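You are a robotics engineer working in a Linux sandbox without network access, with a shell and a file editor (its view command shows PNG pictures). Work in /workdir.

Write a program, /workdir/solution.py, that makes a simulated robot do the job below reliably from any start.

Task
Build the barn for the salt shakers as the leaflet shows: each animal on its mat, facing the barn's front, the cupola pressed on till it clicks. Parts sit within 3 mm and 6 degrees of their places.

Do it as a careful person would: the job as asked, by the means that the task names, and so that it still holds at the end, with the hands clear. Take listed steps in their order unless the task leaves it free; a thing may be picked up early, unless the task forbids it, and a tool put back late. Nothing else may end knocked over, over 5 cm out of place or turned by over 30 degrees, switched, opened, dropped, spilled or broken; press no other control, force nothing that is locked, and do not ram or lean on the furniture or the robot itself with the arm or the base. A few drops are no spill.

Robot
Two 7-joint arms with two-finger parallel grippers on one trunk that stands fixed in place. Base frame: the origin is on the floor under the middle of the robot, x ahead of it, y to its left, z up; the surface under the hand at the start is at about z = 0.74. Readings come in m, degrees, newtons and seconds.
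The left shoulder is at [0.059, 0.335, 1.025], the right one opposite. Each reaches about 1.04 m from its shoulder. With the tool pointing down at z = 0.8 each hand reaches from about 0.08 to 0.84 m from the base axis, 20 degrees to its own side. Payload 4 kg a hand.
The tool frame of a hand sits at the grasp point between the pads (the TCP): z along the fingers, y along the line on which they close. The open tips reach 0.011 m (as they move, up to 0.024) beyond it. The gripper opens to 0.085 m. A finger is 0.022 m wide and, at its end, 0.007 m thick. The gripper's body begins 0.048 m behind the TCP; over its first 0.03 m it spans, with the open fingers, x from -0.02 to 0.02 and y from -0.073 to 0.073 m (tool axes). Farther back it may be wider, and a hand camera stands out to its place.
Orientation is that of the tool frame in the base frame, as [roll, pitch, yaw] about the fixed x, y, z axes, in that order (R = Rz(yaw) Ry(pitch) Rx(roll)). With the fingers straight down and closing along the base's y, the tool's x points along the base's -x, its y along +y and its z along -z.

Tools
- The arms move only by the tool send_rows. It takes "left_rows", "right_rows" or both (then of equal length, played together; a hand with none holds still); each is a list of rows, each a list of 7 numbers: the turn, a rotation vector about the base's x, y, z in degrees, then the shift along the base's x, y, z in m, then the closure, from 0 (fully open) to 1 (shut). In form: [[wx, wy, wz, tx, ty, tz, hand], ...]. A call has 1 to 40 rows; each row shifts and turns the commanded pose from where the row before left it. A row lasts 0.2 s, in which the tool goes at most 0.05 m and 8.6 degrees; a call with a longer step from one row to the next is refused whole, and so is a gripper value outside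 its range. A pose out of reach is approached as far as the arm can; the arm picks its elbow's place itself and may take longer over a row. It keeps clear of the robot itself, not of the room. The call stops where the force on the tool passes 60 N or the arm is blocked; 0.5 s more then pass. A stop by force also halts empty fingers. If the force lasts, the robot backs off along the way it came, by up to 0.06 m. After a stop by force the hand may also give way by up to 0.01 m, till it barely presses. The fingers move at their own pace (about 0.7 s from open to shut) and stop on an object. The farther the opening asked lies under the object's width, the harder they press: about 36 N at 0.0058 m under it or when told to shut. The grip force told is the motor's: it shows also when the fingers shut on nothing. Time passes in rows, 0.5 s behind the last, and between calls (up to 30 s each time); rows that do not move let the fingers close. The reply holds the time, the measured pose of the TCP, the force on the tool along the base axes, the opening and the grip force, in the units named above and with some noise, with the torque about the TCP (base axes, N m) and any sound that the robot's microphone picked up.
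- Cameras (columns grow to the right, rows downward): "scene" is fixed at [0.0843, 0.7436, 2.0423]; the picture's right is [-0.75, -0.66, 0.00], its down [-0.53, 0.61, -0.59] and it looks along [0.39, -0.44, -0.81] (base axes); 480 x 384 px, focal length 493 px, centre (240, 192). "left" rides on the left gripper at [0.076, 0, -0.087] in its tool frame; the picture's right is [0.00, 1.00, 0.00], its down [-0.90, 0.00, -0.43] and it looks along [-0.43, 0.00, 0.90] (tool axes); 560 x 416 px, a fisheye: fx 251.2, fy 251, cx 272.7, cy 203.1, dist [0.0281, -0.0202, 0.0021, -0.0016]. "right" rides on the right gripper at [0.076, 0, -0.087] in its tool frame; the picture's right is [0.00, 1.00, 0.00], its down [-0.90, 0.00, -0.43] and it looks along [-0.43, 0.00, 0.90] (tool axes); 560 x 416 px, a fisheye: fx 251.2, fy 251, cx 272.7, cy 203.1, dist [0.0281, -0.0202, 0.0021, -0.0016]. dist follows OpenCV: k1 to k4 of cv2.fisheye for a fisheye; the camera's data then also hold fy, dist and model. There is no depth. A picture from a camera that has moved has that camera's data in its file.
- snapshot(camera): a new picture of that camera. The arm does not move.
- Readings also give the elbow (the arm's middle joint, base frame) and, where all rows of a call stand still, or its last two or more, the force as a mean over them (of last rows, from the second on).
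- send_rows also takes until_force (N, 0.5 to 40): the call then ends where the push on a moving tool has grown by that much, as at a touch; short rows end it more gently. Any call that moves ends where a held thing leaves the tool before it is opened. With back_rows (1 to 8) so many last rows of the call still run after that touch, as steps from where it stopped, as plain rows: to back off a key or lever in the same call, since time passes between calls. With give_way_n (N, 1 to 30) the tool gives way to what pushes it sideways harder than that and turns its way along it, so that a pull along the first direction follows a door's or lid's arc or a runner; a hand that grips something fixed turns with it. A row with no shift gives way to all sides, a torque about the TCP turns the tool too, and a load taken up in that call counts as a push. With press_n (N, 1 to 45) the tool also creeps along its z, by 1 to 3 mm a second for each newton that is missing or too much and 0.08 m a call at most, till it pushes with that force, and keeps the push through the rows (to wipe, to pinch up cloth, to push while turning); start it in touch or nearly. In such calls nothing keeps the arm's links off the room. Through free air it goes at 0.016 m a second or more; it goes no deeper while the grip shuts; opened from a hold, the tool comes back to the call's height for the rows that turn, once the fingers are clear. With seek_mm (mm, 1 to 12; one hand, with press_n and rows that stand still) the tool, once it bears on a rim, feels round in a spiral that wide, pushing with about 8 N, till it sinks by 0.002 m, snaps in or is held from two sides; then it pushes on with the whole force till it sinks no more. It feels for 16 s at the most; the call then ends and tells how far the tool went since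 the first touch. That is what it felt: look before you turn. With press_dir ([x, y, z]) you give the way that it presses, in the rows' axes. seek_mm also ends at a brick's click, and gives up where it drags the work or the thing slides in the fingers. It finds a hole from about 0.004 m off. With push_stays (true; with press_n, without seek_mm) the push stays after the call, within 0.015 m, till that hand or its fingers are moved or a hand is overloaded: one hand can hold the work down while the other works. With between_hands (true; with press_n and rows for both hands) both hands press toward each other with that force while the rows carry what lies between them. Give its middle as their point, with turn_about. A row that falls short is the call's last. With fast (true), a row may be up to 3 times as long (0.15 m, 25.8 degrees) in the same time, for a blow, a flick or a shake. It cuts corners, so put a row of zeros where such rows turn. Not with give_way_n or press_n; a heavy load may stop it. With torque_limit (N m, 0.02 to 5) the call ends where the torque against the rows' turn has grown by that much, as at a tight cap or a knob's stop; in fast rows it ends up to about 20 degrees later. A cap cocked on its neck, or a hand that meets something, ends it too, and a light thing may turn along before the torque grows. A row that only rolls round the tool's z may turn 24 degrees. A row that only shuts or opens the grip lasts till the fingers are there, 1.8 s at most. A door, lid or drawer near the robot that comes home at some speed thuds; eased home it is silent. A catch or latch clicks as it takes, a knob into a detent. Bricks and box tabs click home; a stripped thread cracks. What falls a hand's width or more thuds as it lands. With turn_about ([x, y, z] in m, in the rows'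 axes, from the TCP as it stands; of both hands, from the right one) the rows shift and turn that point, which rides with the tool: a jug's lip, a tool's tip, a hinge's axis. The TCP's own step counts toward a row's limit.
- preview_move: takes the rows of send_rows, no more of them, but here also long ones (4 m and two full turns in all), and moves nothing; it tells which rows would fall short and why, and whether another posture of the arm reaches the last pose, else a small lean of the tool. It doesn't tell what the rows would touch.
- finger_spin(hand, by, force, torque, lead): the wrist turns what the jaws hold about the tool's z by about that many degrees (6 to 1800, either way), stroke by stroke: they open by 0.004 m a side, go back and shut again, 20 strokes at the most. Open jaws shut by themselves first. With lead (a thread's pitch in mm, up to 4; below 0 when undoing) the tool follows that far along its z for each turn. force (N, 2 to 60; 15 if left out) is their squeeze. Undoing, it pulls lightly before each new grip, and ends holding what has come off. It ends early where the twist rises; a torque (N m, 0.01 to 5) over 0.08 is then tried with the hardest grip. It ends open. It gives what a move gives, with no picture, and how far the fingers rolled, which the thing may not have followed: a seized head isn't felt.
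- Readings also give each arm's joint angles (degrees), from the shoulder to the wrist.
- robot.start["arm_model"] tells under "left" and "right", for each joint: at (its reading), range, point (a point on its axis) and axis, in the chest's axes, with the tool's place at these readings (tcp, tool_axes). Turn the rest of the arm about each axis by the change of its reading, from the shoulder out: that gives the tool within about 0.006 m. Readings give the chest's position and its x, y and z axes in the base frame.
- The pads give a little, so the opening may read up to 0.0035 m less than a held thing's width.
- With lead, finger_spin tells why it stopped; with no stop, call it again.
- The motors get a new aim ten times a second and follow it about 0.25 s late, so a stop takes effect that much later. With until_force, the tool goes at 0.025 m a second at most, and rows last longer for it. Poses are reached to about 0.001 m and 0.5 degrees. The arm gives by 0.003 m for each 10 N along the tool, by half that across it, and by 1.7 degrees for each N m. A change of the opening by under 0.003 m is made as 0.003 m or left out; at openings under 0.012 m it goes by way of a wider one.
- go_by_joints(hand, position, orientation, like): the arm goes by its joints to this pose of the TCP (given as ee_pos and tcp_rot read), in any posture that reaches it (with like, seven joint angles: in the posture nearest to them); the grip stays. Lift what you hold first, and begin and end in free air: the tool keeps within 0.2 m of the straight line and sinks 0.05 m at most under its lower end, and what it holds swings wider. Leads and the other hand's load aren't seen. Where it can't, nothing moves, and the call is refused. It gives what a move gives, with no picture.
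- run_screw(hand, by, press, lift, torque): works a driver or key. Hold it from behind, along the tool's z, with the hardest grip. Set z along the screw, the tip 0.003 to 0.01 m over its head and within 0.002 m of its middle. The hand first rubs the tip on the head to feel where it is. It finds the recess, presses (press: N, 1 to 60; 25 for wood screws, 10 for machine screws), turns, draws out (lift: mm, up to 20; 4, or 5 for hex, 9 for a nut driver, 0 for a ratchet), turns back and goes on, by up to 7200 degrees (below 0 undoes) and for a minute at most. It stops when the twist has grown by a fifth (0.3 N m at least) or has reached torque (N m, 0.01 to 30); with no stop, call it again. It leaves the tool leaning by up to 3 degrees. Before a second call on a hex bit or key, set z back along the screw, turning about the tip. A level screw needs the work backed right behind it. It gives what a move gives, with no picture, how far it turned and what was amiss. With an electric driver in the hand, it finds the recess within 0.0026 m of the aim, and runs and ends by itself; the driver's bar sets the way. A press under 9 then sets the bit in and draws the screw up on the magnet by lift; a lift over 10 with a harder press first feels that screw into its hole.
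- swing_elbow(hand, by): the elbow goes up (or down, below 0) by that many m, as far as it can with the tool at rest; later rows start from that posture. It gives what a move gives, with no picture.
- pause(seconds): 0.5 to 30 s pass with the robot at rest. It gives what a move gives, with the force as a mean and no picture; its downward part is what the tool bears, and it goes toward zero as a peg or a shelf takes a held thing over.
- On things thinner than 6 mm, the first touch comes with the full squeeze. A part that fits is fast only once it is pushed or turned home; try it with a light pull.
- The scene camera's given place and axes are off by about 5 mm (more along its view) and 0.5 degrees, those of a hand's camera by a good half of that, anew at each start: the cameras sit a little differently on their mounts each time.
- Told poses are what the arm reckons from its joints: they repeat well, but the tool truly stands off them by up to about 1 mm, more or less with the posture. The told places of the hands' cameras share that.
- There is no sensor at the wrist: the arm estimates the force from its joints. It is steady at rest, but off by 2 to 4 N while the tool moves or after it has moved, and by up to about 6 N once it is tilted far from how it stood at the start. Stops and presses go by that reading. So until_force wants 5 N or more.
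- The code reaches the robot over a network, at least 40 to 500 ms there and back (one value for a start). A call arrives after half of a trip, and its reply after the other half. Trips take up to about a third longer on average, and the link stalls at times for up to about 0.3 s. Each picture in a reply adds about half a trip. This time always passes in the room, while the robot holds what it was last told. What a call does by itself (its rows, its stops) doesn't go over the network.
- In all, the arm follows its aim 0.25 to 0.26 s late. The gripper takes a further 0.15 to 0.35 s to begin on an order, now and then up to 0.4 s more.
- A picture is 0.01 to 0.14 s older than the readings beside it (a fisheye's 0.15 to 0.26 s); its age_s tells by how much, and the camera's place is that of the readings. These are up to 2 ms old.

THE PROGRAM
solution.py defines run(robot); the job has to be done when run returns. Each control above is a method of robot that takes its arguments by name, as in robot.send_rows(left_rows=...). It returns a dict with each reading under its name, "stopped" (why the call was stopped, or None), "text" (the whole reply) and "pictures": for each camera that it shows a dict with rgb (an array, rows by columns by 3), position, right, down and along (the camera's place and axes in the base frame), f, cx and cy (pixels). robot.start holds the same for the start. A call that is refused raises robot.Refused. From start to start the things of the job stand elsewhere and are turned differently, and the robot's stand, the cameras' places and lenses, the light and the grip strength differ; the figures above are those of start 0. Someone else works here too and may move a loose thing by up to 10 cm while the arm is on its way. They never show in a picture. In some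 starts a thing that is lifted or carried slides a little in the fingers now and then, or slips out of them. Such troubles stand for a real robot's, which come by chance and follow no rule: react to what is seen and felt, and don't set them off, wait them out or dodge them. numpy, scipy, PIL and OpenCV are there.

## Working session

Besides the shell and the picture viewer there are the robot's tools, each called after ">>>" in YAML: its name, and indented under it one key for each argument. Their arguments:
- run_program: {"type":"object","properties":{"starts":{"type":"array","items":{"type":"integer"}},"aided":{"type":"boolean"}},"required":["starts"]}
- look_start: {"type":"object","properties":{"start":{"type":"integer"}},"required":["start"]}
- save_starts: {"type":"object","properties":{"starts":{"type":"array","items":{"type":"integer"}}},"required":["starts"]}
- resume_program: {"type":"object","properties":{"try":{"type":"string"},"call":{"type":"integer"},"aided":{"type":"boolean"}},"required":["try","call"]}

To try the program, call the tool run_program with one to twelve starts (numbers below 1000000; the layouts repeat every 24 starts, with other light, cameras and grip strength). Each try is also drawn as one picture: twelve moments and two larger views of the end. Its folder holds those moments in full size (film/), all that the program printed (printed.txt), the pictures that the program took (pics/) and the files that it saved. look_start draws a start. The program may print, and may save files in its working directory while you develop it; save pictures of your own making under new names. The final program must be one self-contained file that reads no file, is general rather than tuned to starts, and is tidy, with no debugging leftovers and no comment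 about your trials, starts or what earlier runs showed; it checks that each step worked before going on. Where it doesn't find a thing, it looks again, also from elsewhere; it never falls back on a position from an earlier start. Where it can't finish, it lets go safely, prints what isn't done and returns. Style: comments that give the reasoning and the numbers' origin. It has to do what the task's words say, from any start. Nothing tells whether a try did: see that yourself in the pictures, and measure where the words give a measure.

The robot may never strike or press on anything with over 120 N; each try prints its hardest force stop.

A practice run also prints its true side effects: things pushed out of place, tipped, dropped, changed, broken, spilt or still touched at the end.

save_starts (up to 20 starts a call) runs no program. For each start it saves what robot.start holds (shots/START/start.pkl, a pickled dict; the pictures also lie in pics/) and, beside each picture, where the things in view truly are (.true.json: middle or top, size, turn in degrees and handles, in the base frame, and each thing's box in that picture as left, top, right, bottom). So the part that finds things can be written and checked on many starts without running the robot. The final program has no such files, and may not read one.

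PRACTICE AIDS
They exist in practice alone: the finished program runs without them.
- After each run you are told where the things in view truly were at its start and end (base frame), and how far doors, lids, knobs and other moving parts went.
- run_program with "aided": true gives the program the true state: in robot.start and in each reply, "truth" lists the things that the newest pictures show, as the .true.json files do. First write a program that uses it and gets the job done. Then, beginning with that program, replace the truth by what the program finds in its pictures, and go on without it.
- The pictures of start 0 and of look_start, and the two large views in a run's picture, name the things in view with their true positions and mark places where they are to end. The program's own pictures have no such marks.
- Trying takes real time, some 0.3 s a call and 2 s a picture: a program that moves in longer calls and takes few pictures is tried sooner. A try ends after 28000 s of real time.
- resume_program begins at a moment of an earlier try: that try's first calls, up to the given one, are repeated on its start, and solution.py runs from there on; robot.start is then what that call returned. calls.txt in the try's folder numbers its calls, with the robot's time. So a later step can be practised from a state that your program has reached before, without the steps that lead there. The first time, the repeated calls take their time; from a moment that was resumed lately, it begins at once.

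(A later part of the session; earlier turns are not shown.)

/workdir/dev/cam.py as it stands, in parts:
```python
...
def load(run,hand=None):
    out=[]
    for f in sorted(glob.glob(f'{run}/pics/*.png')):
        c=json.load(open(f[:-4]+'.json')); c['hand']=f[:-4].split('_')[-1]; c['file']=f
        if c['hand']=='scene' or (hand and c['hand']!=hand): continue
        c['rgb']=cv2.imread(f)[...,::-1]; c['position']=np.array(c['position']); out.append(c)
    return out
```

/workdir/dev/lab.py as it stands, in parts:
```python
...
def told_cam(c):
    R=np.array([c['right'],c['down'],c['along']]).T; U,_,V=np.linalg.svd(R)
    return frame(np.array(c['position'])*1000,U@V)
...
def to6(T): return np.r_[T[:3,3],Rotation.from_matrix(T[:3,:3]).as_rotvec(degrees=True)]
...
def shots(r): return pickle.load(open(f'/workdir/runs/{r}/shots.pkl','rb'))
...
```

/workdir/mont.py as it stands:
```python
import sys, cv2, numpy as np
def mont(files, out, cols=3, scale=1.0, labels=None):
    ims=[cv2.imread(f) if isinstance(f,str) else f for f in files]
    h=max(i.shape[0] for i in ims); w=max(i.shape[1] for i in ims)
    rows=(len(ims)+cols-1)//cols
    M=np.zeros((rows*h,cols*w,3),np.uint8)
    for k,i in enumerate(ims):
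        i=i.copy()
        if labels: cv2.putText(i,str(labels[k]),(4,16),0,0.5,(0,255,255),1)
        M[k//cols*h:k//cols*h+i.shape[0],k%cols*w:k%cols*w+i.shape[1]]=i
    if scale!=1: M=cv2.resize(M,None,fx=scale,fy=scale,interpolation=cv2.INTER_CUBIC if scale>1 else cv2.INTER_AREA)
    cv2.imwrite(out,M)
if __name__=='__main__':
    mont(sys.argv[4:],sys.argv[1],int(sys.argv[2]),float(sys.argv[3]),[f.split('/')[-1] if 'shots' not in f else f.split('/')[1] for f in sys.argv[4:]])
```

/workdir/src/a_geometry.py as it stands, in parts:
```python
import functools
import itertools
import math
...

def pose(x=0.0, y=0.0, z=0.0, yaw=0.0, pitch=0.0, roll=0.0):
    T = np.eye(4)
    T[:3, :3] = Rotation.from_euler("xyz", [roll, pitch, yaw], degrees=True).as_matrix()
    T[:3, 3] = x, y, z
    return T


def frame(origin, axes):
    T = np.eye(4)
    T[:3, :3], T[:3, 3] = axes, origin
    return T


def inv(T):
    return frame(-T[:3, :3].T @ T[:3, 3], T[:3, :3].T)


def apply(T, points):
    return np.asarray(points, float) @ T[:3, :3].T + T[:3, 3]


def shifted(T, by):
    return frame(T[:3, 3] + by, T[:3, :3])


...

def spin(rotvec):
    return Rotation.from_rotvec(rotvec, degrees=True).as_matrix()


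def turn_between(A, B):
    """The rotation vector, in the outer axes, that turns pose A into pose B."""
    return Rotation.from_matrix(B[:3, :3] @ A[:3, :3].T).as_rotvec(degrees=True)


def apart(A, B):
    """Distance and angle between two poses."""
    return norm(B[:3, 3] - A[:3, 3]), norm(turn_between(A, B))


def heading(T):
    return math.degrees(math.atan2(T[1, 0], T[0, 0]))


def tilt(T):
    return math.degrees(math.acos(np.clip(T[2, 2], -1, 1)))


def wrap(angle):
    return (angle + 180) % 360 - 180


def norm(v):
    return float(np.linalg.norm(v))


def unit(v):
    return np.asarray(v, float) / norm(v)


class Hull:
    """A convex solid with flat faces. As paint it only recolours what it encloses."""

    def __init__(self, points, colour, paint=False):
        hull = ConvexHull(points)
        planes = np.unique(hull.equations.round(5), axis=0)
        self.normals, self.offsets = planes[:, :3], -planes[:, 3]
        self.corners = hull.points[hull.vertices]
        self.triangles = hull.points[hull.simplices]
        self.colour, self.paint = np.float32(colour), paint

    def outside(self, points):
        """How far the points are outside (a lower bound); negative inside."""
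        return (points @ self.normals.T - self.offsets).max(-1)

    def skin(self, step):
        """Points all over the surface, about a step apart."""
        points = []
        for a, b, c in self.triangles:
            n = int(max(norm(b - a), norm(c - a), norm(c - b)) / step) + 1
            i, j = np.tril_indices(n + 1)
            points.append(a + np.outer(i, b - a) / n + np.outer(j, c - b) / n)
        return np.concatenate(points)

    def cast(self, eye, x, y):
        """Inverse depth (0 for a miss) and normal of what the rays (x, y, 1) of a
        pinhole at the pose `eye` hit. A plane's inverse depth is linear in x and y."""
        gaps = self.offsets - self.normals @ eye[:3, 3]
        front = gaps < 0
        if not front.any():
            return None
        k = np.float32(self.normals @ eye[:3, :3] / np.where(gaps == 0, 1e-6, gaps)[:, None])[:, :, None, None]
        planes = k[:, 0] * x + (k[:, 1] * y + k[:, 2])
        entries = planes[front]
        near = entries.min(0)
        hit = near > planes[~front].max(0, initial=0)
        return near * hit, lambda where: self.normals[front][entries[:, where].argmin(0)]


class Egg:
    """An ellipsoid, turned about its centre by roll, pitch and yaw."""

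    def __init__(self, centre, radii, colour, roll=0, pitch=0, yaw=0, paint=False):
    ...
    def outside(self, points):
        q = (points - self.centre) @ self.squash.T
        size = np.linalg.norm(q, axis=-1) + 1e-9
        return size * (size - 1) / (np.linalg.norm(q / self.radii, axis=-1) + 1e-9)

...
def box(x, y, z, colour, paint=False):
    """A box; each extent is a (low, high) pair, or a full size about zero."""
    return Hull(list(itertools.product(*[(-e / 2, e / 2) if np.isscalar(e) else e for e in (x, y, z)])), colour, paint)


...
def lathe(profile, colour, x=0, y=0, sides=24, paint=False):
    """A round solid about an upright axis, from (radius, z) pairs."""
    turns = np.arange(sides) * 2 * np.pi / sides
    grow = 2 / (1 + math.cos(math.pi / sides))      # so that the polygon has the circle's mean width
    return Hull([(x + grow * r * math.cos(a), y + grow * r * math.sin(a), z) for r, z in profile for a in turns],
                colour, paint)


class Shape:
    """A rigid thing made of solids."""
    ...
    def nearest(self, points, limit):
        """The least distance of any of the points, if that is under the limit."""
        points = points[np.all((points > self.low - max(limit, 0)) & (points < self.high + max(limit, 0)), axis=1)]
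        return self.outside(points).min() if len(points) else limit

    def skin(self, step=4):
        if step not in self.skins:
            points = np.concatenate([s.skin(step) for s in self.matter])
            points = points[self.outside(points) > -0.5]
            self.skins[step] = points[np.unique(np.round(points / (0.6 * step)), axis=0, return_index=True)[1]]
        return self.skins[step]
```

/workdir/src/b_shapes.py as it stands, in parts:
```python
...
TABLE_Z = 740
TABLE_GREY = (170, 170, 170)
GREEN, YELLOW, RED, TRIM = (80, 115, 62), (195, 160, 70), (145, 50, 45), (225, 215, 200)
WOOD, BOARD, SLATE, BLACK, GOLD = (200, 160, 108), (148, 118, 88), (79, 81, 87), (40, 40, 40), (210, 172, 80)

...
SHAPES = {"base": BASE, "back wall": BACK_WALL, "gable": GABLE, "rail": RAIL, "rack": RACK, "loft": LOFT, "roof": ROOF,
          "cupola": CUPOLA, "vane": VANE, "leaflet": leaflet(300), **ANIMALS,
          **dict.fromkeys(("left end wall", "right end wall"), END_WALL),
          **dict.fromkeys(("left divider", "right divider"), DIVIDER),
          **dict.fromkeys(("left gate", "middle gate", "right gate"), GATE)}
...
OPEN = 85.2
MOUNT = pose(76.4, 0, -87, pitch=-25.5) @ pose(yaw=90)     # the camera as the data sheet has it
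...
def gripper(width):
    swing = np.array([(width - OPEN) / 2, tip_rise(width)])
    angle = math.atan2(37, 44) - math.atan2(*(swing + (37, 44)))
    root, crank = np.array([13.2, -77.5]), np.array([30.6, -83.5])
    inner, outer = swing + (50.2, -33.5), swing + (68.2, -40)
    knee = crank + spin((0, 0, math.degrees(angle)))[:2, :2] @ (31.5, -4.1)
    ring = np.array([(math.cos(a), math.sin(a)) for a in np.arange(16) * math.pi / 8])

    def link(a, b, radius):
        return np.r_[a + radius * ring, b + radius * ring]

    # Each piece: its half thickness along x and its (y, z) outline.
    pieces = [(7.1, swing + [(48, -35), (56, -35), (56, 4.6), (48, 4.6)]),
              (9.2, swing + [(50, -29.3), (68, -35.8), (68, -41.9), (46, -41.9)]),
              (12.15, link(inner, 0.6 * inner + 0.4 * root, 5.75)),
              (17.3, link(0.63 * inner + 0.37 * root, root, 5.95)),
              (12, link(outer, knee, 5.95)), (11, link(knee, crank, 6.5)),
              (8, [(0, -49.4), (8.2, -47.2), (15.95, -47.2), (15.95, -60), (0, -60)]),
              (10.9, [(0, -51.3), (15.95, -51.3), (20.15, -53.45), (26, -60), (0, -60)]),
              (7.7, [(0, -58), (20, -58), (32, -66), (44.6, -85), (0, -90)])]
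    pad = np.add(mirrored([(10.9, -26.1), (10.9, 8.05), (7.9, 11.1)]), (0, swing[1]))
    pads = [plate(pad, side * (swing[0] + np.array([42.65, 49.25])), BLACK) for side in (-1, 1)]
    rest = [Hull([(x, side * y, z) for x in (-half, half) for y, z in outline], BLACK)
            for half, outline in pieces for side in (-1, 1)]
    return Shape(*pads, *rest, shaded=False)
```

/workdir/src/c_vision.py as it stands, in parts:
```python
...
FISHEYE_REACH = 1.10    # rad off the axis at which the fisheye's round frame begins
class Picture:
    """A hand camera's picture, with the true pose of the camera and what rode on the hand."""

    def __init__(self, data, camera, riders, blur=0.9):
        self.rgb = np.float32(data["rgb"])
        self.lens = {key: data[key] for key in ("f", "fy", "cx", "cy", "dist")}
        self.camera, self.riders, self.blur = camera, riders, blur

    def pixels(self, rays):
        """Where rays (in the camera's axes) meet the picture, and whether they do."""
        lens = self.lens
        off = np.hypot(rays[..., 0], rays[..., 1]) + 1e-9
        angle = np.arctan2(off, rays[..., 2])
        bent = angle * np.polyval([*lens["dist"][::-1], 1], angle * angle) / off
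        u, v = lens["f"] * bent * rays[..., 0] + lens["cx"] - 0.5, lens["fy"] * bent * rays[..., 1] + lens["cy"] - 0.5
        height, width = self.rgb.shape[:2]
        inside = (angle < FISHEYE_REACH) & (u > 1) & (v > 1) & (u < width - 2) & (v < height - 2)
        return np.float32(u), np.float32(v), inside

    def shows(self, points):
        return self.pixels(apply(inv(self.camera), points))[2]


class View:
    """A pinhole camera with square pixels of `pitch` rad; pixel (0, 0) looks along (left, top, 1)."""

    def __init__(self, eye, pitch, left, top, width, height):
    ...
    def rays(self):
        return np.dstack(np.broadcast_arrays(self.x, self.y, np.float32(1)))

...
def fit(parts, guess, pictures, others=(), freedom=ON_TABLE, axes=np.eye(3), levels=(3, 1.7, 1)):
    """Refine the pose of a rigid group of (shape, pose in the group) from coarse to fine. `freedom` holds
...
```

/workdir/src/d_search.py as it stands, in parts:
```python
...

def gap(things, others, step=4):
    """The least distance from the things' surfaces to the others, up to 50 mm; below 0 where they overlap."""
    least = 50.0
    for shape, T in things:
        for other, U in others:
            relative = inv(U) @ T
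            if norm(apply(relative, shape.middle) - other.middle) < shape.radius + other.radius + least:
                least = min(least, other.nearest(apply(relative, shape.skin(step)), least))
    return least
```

```bash
cd /workdir
cat > t.py <<'E'
exec(open('dev/lab.py').read())
M=[];Z=set()
for n in range(40):
    s=pickle.load(open(f'shots/{n}/start.pkl','rb'))
    for h in('left','right'):
        r,p,y=s[h+'_tcp_rot']; T=pose(*np.array(s[h+'_ee_pos'])*1000,y,p,r)
        c=s['pictures'][h]; M.append(np.r_[to6(inv(MOUNT)@inv(T)@told_cam(c)),c['f'],c['cx'],c['cy']])
    for t in json.load(open(f'shots/{n}/pics/000_scene.true.json')) if 1 else []:
        if isinstance(t,dict) and t['name']=='barn base': Z.add(tuple(t['foot_top_z']))
M=np.array(M); print(M.mean(0),M.std(0),Z); print({k:v for k,v in c.items() if k!='rgb'})
E
python t.py; cat dev/x3.py | head -40; grep -v '^right \[' runs/006_start15/printed.txt | head -30
```

```text
[  0.03  -0.03   0.16   0.01   0.01   0.   251.2  272.7  203.1 ] [0.38 0.29 0.23 0.06 0.06 0.06 0.   0.   0.  ] set()
{'position': array([ 0.39, -0.28,  1.17]), 'right': array([ 0.,  1., -0.]), 'down': array([0.9 , 0.  , 0.43]), 'along': array([ 0.43, -0.  , -0.9 ]), 'f': 251.2, 'cx': 272.7, 'cy': 203.1, 'fy': 251.0, 'dist': array([ 0.03, -0.02,  0.  , -0.  ]), 'model': 'fisheye', 'age_s': 0.22}
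def run(robot):
    x=Y(robot)
    x.go('left',[0.5,0.4,1.05],0)
    h='right'
    for p,yaw in (([0.5,-0.1,0.95],-30),([0.45,-0.25,0.9],-90),([0.45,-0.25,0.897],-90),([0.4505,-0.25,0.897],-90)):
        x.go(h,p,yaw); o=[np.round((x.pose(h)[0]-p)*1e3,1).tolist()]
        for k in range(3):
            x.last=robot.pause(seconds=0.5); o.append(np.round((x.pose(h)[0]-p)*1e3,1).tolist())
        print(o,x.last['right_tcp_rot'],x.last['time'])
    print(list(robot.snapshot(camera=h).keys()))
    M=np.array([0.5645,-0.045,0.76])
    for name,p,zg in (('cow',[0.38,-0.107],0.775),('owl',[0.371,-0.172],0.775),('hen',[0.375,-0.246],0.77),('rabbit',[0.376,-0.347],0.768),('cupola',[0.367,-0.431],0.77),('pig',[0.445,0.085],0.769)):
        yaw=-90 if name!='pig' else -84
        x.go(h,[*p,0.87],yaw,rest=2); x.snap(h,name+'_pre')
        if name=='pig': x.hand(h,0.3)
        x.go(h,[*p,zg],yaw,step=0.025); x.hand(h,1)
        x.go(h,[*p,0.88],yaw); x.go(h,[*M[:2],0.88],yaw,rest=2); x.snap(h,name+'_held')
        x.go(h,[*M[:2],zg+0.024],yaw); x.go(h,[*M[:2],zg+0.0203],yaw,step=.002); x.hand(h,0); x.go(h,[*M[:2],0.9],yaw)
        T=M+[0,0,0.03 if name!='cupola' else 0.02]
        x.view(h,T,-90,0,0.135,20,name)
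        for yw in (-150,-210,-270): x.view(h,T,yw,0,0.16,2,name)
        x.view(h,T,-300,42,0.145,10,name)
        x.go(h,[*M[:2],0.9],-30)
        x.view(h,T,-50,25,0.145,10,name)
        x.view(h,T,-10,45,0.14,12,name)
        x.view(h,T,20,20,0.145,8,name)
        x.go(h,[*M[:2],0.9],yaw)
        x.go(h,[*M[:2],zg+0.02],yaw,step=0.025); x.hand(h,1); x.go(h,[*M[:2],0.88],yaw)
        x.go(h,[*p,0.88],yaw); x.go(h,[*p,zg+0.004],yaw); x.go(h,[*p,zg+0.0005],yaw,step=.002); x.hand(h,0.3 if name=='pig' else 0); x.go(h,[*p,0.88],yaw)
        x.save()
[[-0.1, 0.6, -0.4], [-0.3, 0.2, 0.3], [-0.4, 0.2, 0.2], [-0.3, 0.2, 0.2]] [-179.9, -0.1, 150.1] 7.0
[[-0.7, -0.3, 1.1], [-0.4, 0.0, 1.2], [-0.4, 0.0, 1.2], [-0.3, 0.0, 1.2]] [-179.8, 0.1, 90.1] 12.8
[[-0.1, 0.4, 0.1], [0.0, 0.4, 0.5], [0.0, 0.4, 0.5], [0.0, 0.4, 0.5]] [-179.8, 0.1, 90.1] 17.0
[[-0.5, 0.4, 0.5], [-0.5, 0.4, 0.5], [-0.5, 0.4, 0.5], [-0.5, 0.4, 0.5]] [-179.8, 0.1, 90.1] 21.2
['stopped', 'text', 'taken', 'pictures']
right grip 1 0.0384 32.6 26.8
right grip 0 0.0848 0.1 34.3
right grip 1 0.0371 32.7 72.2
right grip 0 0.0851 0.1 79.1
right grip 1 0.0371 32.7 85.6
right grip 0 0.0851 0.1 93.2
right grip 1 0.0376 33.6 130.2
right grip 0 0.0851 0.1 137.4
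right grip 1 0.0451 30.6 144.0
right grip 0 0.0851 0.0 152.2
right grip 1 0.0456 31.6 189.5
right grip 0 0.0851 0.1 198.9
right grip 1 0.0416 33.2 205.6
right grip 0 0.0848 0.0 213.9
right grip 1 0.0403 33.0 251.3
right grip 0 0.0851 0.0 258.7
right grip 1 0.0291 32.4 265.4
right grip 0 0.0851 0.0 274.0
right grip 1 0.0291 32.7 310.8
right grip 0 0.0851 0.2 320.2
right grip 0.3 0.0592 0.1 326.7
right grip 1 0.0291 32.3 329.8
right grip 0 0.0851 0.1 338.4
right grip 1 0.0288 33.1 375.2
right grip 0.3 0.06 0.1 382.0
```

```bash
cd /workdir && python - <<'E'
import re
p='src/a_geometry.py'; s=open(p).read()
s=s.replace('''    def skin(self, step=4):
        if step not in self.skins:
            points = np.concatenate([s.skin(step) for s in self.matter])
            points = points[self.outside(points) > -0.5]
            self.skins[step] = points[np.unique(np.round(points / (0.6 * step)), axis=0, return_index=True)[1]]
        return self.skins[step]
''','''    def skin(self, step):
        """Points all over the surface. The corners come first, so that thinning out keeps them."""
        if step not in self.skins:
            points = np.concatenate([s.corners for s in self.matter] + [s.skin(step) for s in self.matter])
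            points = points[np.abs(self.outside(points)) < 0.5]
            self.skins[step] = points[np.unique(np.round(points / (0.6 * step)), axis=0, return_index=True)[1]]
        return self.skins[step]


class Room:
    """Things, as (shape, pose), to keep clear of."""

    def __init__(self, things):
        self.things = [(shape, inv(T)) for shape, T in things]
        corners = np.array([apply(T, shape.corners) for shape, T in things]).reshape(-1, 8, 3)
        self.low, self.high = corners.min(1), corners.max(1)

    def gap(self, things, limit):
        """The least distance of other things from these, up to a limit; below 0 where they overlap."""
        for shape, T in things:
            corners, far = apply(T, shape.corners), max(limit, 0)
            for index in np.flatnonzero(np.all((self.low < corners.max(0) + far) & (self.high > corners.min(0) - far), axis=1)):
                other, back = self.things[index]
                skin = shape.skin(max(2.5, round(shape.radius / 25)))
                limit = min(limit, other.nearest(apply(back @ T, skin), limit))
        return limit
''')
s=s.replace('''def pose(x=0.0, y=0.0, z=0.0, yaw=0.0, pitch=0.0, roll=0.0):
    T = np.eye(4)
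    T[:3, :3] = Rotation.from_euler("xyz", [roll, pitch, yaw], degrees=True).as_matrix()
    T[:3, 3] = x, y, z
    return T
''','''def pose(x=0.0, y=0.0, z=0.0, yaw=0.0, pitch=0.0, roll=0.0):
    (ca, sa), (cb, sb), (cc, sc) = ((math.cos(a), math.sin(a)) for a in map(math.radians, (yaw, pitch, roll)))
    return np.array([[ca * cb, ca * sb * sc - sa * cc, ca * sb * cc + sa * sc, x],
                     [sa * cb, sa * sb * sc + ca * cc, sa * sb * cc - ca * sc, y],
                     [-sb, cb * sc, cb * cc, z], [0, 0, 0, 1]])
''')
s=s.replace('''def spin(rotvec):
    return Rotation.from_rotvec(rotvec, degrees=True).as_matrix()
''','''def spin(rotvec):
    return cv2.Rodrigues(np.radians(np.array(rotvec, float)))[0]
''')
s=s.replace('''def unit(v):
    return np.asarray(v, float) / norm(v)
''','''def unit(v):
    return np.asarray(v, float) / norm(v)


def angle(u, v):
    return math.degrees(math.acos(min(max(unit(u) @ unit(v), -1), 1)))


def between(A, B, step, turn):
    """Poses from after A up to B on the straight way, at most a step and a turn apart."""
    count = max(1, *np.ceil(np.divide(apart(A, B), (step, turn))))
    shift, rotvec = B[:3, 3] - A[:3, 3], turn_between(A, B)
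    return [frame(A[:3, 3] + t * shift, spin(t * rotvec) @ A[:3, :3]) for t in np.arange(1, count + 1) / count]
''')
s=s.replace('''def tilt(T):
    return math.degrees(math.acos(np.clip(T[2, 2], -1, 1)))


''','')
s=s.replace('import functools\n','import collections\nimport functools\n')
open(p,'w').write(s)
p='src/d_search.py'; s=open(p).read()
s=s[:s.index('\n\ndef gap(things')]
open(p,'w').write(s)
p='src/b_shapes.py'; s=open(p).read()
s=s.replace('''    angle = math.atan2(37, 44) - math.atan2(*(swing + (37, 44)))''','''    turn = math.atan2(37, 44) - math.atan2(*(swing + (37, 44)))''').replace('math.degrees(angle)','math.degrees(turn)')
s+='''

# What lies behind the gripper: the wrist, the gripper's housing, and the camera on its bracket.
SHELL = (205, 205, 205)
WRIST = Shape(lathe([(46, -355), (46, -140)], SHELL, sides=12), lathe([(38, -142), (38, -84)], BLACK, sides=12),
              box((-58, 0), 44, (-120, -79), BLACK), box((60, 102), 40, (-125, -78), BLACK), box((30, 62), 30, (-125, -95), BLACK))
UPPER_ARM, FOREARM, WRIST_BACK = 420, 315, 311      # shoulder to elbow to wrist to TCP, from the arm's model
LINKS = [Shape(lathe([(52, -45), (52, length + 45)], SHELL, sides=10)) for length in (UPPER_ARM, FOREARM)]
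'''
s=s.replace('''TABLE_GREY = (170, 170, 170)
''','''TABLE_GREY = (170, 170, 170)
TABLE = Shape(box(4000, 4000, (-200, 0), TABLE_GREY)), pose(z=TABLE_Z)
''')
open(p,'w').write(s)
p='src/c_vision.py'; s=open(p).read()
s=s.replace('''        angle = np.arctan2(off, rays[..., 2])
        bent = angle * np.polyval([*lens["dist"][::-1], 1], angle * angle) / off''','''        theta = np.arctan2(off, rays[..., 2])
        bent = theta * np.polyval([*lens["dist"][::-1], 1], theta * theta) / off''').replace('(angle < FISHEYE_REACH)','(theta < FISHEYE_REACH)')
s=s.replace('''    def shows(self, points):
        return self.pixels(apply(inv(self.camera), points))[2]
''','''    def shows(self, points):
        return self.pixels(apply(inv(self.camera), points))[2]

    def move(self, by):
        """Take the picture to have been made from a slightly different pose."""
        self.camera, self.riders = by @ self.camera, [(shape, by @ T) for shape, T in self.riders]
''').replace('def __init__(self, data, camera, riders, blur=0.9)','def __init__(self, data, camera, riders, blur=0.8)')
open(p,'w').write(s)
E
cat > src/e_arm.py <<'E'


# ----------------------------------------------------------------------------
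# The arms: what they reach, how they get round things, and the calls that move them.
# ----------------------------------------------------------------------------


class Setback(Exception):
    """Something went wrong that a new look and another try may put right."""


DOWN = pose(pitch=180)      # a tool that points down, with its camera on the robot's side
REACH = 731                 # shoulder to wrist; 735 would be the stretched arm
CRUISE_GAP = 20             # kept on the way: errors of a far look (3) and of a fast row (5), with room to spare
NEAR_GAP = 3                # kept in slow, straight moves among things that were seen from close by


def coordinates(T, near):
    """Position, lean (a level rotation vector) and yaw of a tool, with the yaw within half a turn of `near`."""
    axis = np.cross((0, 0, -1), T[:3, 2])
    lean = axis / (norm(axis) + 1e-12) * angle((0, 0, -1), T[:3, 2])
    yaw = heading(spin(-lean) @ T[:3, :3] @ DOWN[:3, :3])
    return np.array([*T[:3, 3], *lean[:2], near + wrap(yaw - near)])


def tool_at(c):
    return frame(c[:3], spin((c[3], c[4], 0))) @ pose(yaw=c[5]) @ DOWN


class Arm:
    """An arm's geometry, reckoned with the elbow up. The robot swings it outward, which only gives more room."""

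    def __init__(self, side):
        self.sign = 1 if side == "left" else -1
        self.shoulder = np.array([59, 335 * self.sign, 1025])
        self.home = pose(420, 430 * self.sign, 1110, 90 * self.sign) @ DOWN     # over the top of anything on the table

    def wrist(self, T):
        """The wrist's centre, from the shoulder."""
        return T[:3, 3] - WRIST_BACK * T[:3, 2] - self.shoulder

    def joints(self, T):
        x, y, z = self.wrist(T)
        span = min(max(math.hypot(x, y, z), 200), UPPER_ARM + FOREARM - 1e-6)
        bearing, rise = math.degrees(math.atan2(y, x)), math.degrees(math.atan2(z, math.hypot(x, y)))
        j2 = 90 - rise - math.degrees(math.acos((UPPER_ARM ** 2 + span ** 2 - FOREARM ** 2) / (2 * UPPER_ARM * span)))
        j4 = math.degrees(math.acos((span ** 2 - UPPER_ARM ** 2 - FOREARM ** 2) / (2 * UPPER_ARM * FOREARM)))
        R = pose(yaw=bearing, pitch=j2 + j4)[:3, :3].T @ T[:3, :3]
        j5, j6, j7 = (math.degrees(math.atan2(*p)) for p in
                      ((R[1, 2], R[0, 2]), (math.hypot(R[0, 2], R[1, 2]), R[2, 2]), (-R[2, 1], R[2, 0])))
        return [-self.sign * bearing, j2, 0, j4, self.sign * j5, j6, self.sign * j7]

    def ease(self, T):
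        """1 for a pose well within all limits, 0 at the edge of one, below 0 beyond it. The joints' ranges are
        cut by what the elbow's outward swing takes; the wrist stays off the trunk and over the table."""
        wrist = self.wrist(T)
        span, (x, y, _) = norm(wrist), wrist + self.shoulder
        if span > REACH:
            return -1
        j5, j6, j7 = self.joints(T)[4:]
        return min(1, (REACH - span) / 50, (span - 280) / 50, (x - 220) / 50, (570 - abs(y)) / 40, (y * self.sign + 260) / 80,
                   (125 - abs(j5)) / 30, (j6 - 10) / 15, (113 - j6) / 10, (j7 + 150) / 25, (172 - j7) / 25)

    def links(self, T):
        j1, j2, _, j4 = self.joints(T)[:4]
        upper = pose(*self.shoulder, -self.sign * j1, j2)
        return list(zip(LINKS, (upper, upper @ pose(z=UPPER_ARM, pitch=j4))))

    def coordinates(self, T, j7=None):
        """A tool's coordinates, with the yaw counted in whole turns as the last joint has to make them."""
        j1, *_, usual = self.joints(T)
        return coordinates(T, self.sign * (180 - j1 - (usual if j7 is None else j7)))

    def leg(self, a, b, step):
        """Poses between two sets of coordinates, drawn in toward the shoulder where they are out of reach."""
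        count = math.ceil(max(norm((b - a)[:3]) / step, (norm((b - a)[3:5]) + abs(b[5] - a[5])) / 8))
        poses = [tool_at(a + (b - a) * (i + 1) / count) for i in range(count)]
        return [shifted(T, self.wrist(T) * min(REACH / norm(self.wrist(T)) - 1, 0)) for T in poses]

    def route(self, start, goal, body, room, j7=None):
        """The lowest clear way, as three lists of poses: straight up, across, straight down. None if there is none."""
        a, b = self.coordinates(start, j7), self.coordinates(goal)
        rising, sinking = (min(NEAR_GAP, room.gap(body(T), NEAR_GAP + 1) - 1) for T in (start, goal))

        def clear(poses, gap):
            return all(room.gap(body(T), gap) >= gap and self.joints(T)[5] < 115 and norm(self.wrist(T)) > 255 for T in poses)
        for level in np.arange(min(a[2], b[2]), max(a[2], b[2]) + 250, 25):
            top, over = (np.r_[c[:2], max(c[2], level), c[3:]] for c in (a, b))
            up, across, down = self.leg(a, top, 15), self.leg(top, over, 36), self.leg(over, b, 15)
            if clear((up[-1:] or [start]) + across[::-1], CRUISE_GAP) and clear(up, rising) and clear(down, sinking):
                return up, across, down
        return None


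class Link:
    """The line to the robot, with its latest readings."""

    def __init__(self, robot):
        self.robot, self.reading = robot, robot.start

    def call(self, control, **arguments):
        try:
            self.reading = getattr(self.robot, control)(**arguments)
        except self.robot.Refused as refusal:
            raise Setback(f"the robot refused {control}: {refusal}") from None
        return self.reading


class Hand:
    """One hand: its commanded pose and opening, its camera, and the thing that it holds."""

    def __init__(self, link, side):
        self.link, self.side, self.arm = link, side, Arm(side)
        self.aim, self.opening = self.pose, OPEN
        self.mount = MOUNT
        self.load = self.held = None        # the name of what it holds, and that thing's pose in the tool frame

    def read(self, key):
        return self.link.reading[f"{self.side}_{key}"]

    @property
    def pose(self):
        return pose(*np.multiply(self.read("ee_pos"), 1000), *self.read("tcp_rot")[::-1])

    @property
    def width(self):
        return min(1000 * self.read("width"), OPEN)

    def body(self, T, width=None, load=None):
        """All that moves with the tool, at a pose of it: as it is now, or with another opening and (shape, pose) load."""
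        if width is None:
            width, load = self.width, self.load and (SHAPES[self.load], self.held)
        things = [(gripper(round(width)), T), (WRIST, T), *self.arm.links(T)]
        return [(load[0], T @ load[1]), *things] if load else things

    def send(self, path, **options):
        """Go through poses, one a row, and tell why the move was stopped, or None."""
        closure = min(max(1 - self.opening / OPEN, 0), 1)
        rows = [[*turn_between(A, B), *(B[:3, 3] - A[:3, 3]) / 1000, closure] for A, B in zip([self.aim, *path], path)]
        for first in range(0, len(rows), 40):
            reply = self.link.call("send_rows", **{f"{self.side}_rows": np.array(rows[first:first + 40]).tolist()}, **options)
            if reply["stopped"]:
                self.aim = self.pose
                return reply["stopped"]
            self.aim = path[:first + 40][-1]
        return None

    def follow(self, path):
        """Go through free air and come to rest; three still rows let the lag run out."""
        goal = path[-1]
        for _ in range(3):
            stopped = self.send([*path, goal, goal, goal])
            if stopped:
                raise Setback(f"the {self.side} hand was stopped: {stopped}")
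            off, turned = apart(self.pose, goal)
            if off < 1.6 and turned < 0.8:
                return
            self.aim = self.pose
            if off > 12 or turned > 6:
                break
            path = between(self.aim, goal, 10, 4)
        raise Setback(f"the {self.side} hand stays {off:.0f} mm and {turned:.0f} degrees off its aim")

    def move(self, goal, step=20):
        self.follow(between(self.aim, goal, step, step / 5))

    def feel(self, path, force=7):
        """Go slowly along a straight path until the tool meets something; tell whether it did.
        The force reading wanders by 2 to 4 N in a move, so less than 7 would stop it for nothing."""
        start, way = self.aim, path[-1][:3, 3] - self.aim[:3, 3]
        if not self.send([*path, path[-1]], until_force=force):
            return False
        # After a touch the commanded pose lies on the path, as far along as the tool got.
        self.aim = shifted(start, way * ((self.pose - start)[:3, 3] @ way) / (way @ way))
        return True

    def open_to(self, opening):
        """An opening of 0 grips: the fingers stop on what is between them."""
        self.opening = opening
        self.send([self.aim])

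    def snapshot(self):
        """The camera's data, and the tool's pose that goes with them."""
        data = self.link.robot.snapshot(camera=self.side)["pictures"][self.side]
        u, _, v = np.linalg.svd(np.c_[data["right"], data["down"], data["along"]])
        return data, frame(1000 * np.array(data["position"]), u @ v) @ inv(MOUNT)

    def picture(self, shot=None):
        data, tool = shot or self.snapshot()
        return Picture(data, tool @ self.mount, [(gripper(round(self.width)), tool)])

    def calibrate(self, shots):
        """Find how the camera sits from the open fingers, which stay put in pictures while all else blurs away."""
        data = {**shots[0][0], "rgb": np.mean([data["rgb"] for data, _ in shots], axis=0)}
        found = fit([(gripper(OPEN), np.eye(4))], DOWN, [Picture(data, DOWN @ MOUNT, [])],
                    freedom=(3, 3, 3, 1, 1, 1), levels=(8, 4, 2, 1))
        self.mount = inv(found.pose) @ DOWN @ MOUNT
E
cat > t.py <<'E'
exec(open('dev/lab.py').read())
for r in ['005_start15']:
    for c in shots(r)[::9]:
        T=frame(c['pose'][0]*1000,c['pose'][1]); a=Arm(c['hand']); co=a.coordinates(T,c['q'][6])
        print(c['hand'][0],np.round(c['q']).astype(int),np.round(a.joints(T)).astype(int),'%.2f'%a.ease(T),co,apart(tool_at(co),T), apply(a.links(T)[1][1],(0,0,315))-apply(T,(0,0,-311)))
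E
python t.py
```

```text
l [ 24  54 -36  51  28  82 129] [ 37  50   0  50   0  80 143] 1.00 [564.3 -44.6 929.4  -0.   -0.1   0. ] (0.0, 5.7089256728285254e-11) [ 0. -0. -0.]
l [ 48  59   3  51  -3  71 -52] [ 47  59   0  49   0  72 -53] 1.00 [ 505.7  -150.8   829.3     0.1     0.01  185.9 ] (0.0, 5.709707968996169e-11) [-0.  0.  0.]
l [-20  42 -36  76  24  69 169] [  -1   37    0   77    0   66 -174] -0.94 [599.2  339.2  919.9   -0.29   0.13  -5.7 ] (0.0, 5.885942487798117e-11) [0. 0. 0.]
l [-27  35 -64 102  43  72  45] [ 15  20   0 103  12  58  74] 1.00 [459.9  282.6  940.4   10.01  -1.44  84.06] (0.0, 5.7608082513444835e-11) [-0.  0.  0.]
r [-49  57 -60  88  53  66 156] [ -18   41    0   89    0   49 -165] -0.60 [ 551.   -494.7   824.4    -0.1    -0.09   -2.9 ] (0.0, 5.742421019989684e-11) [0. 0. 0.]
r [-30  26 -48 106  60  37 113] [  6  18   0 107  27  24 139] 0.95 [ 619.3  -333.2   990.7    -7.81  -34.12  -12.9 ] (0.0, 6.101777359077851e-11) [0. 0. 0.]
r [  22   69   -2   14    1   97 -112] [  22   71    0    9    0  100 -112] -1.00 [ 712.1  -65.7  908.3    0.4    0.2 -269.8] (0.0, 5.818561828480959e-11) [0. 0. 0.]
r [  2  67 -48  45  44  81 146] [ 16  60   0  45   0  75 164] 0.33 [ 699.7 -149.1  838.1   -0.1    0.1    0.1] (0.0, 5.743413461521545e-11) [0. 0. 0.]
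```

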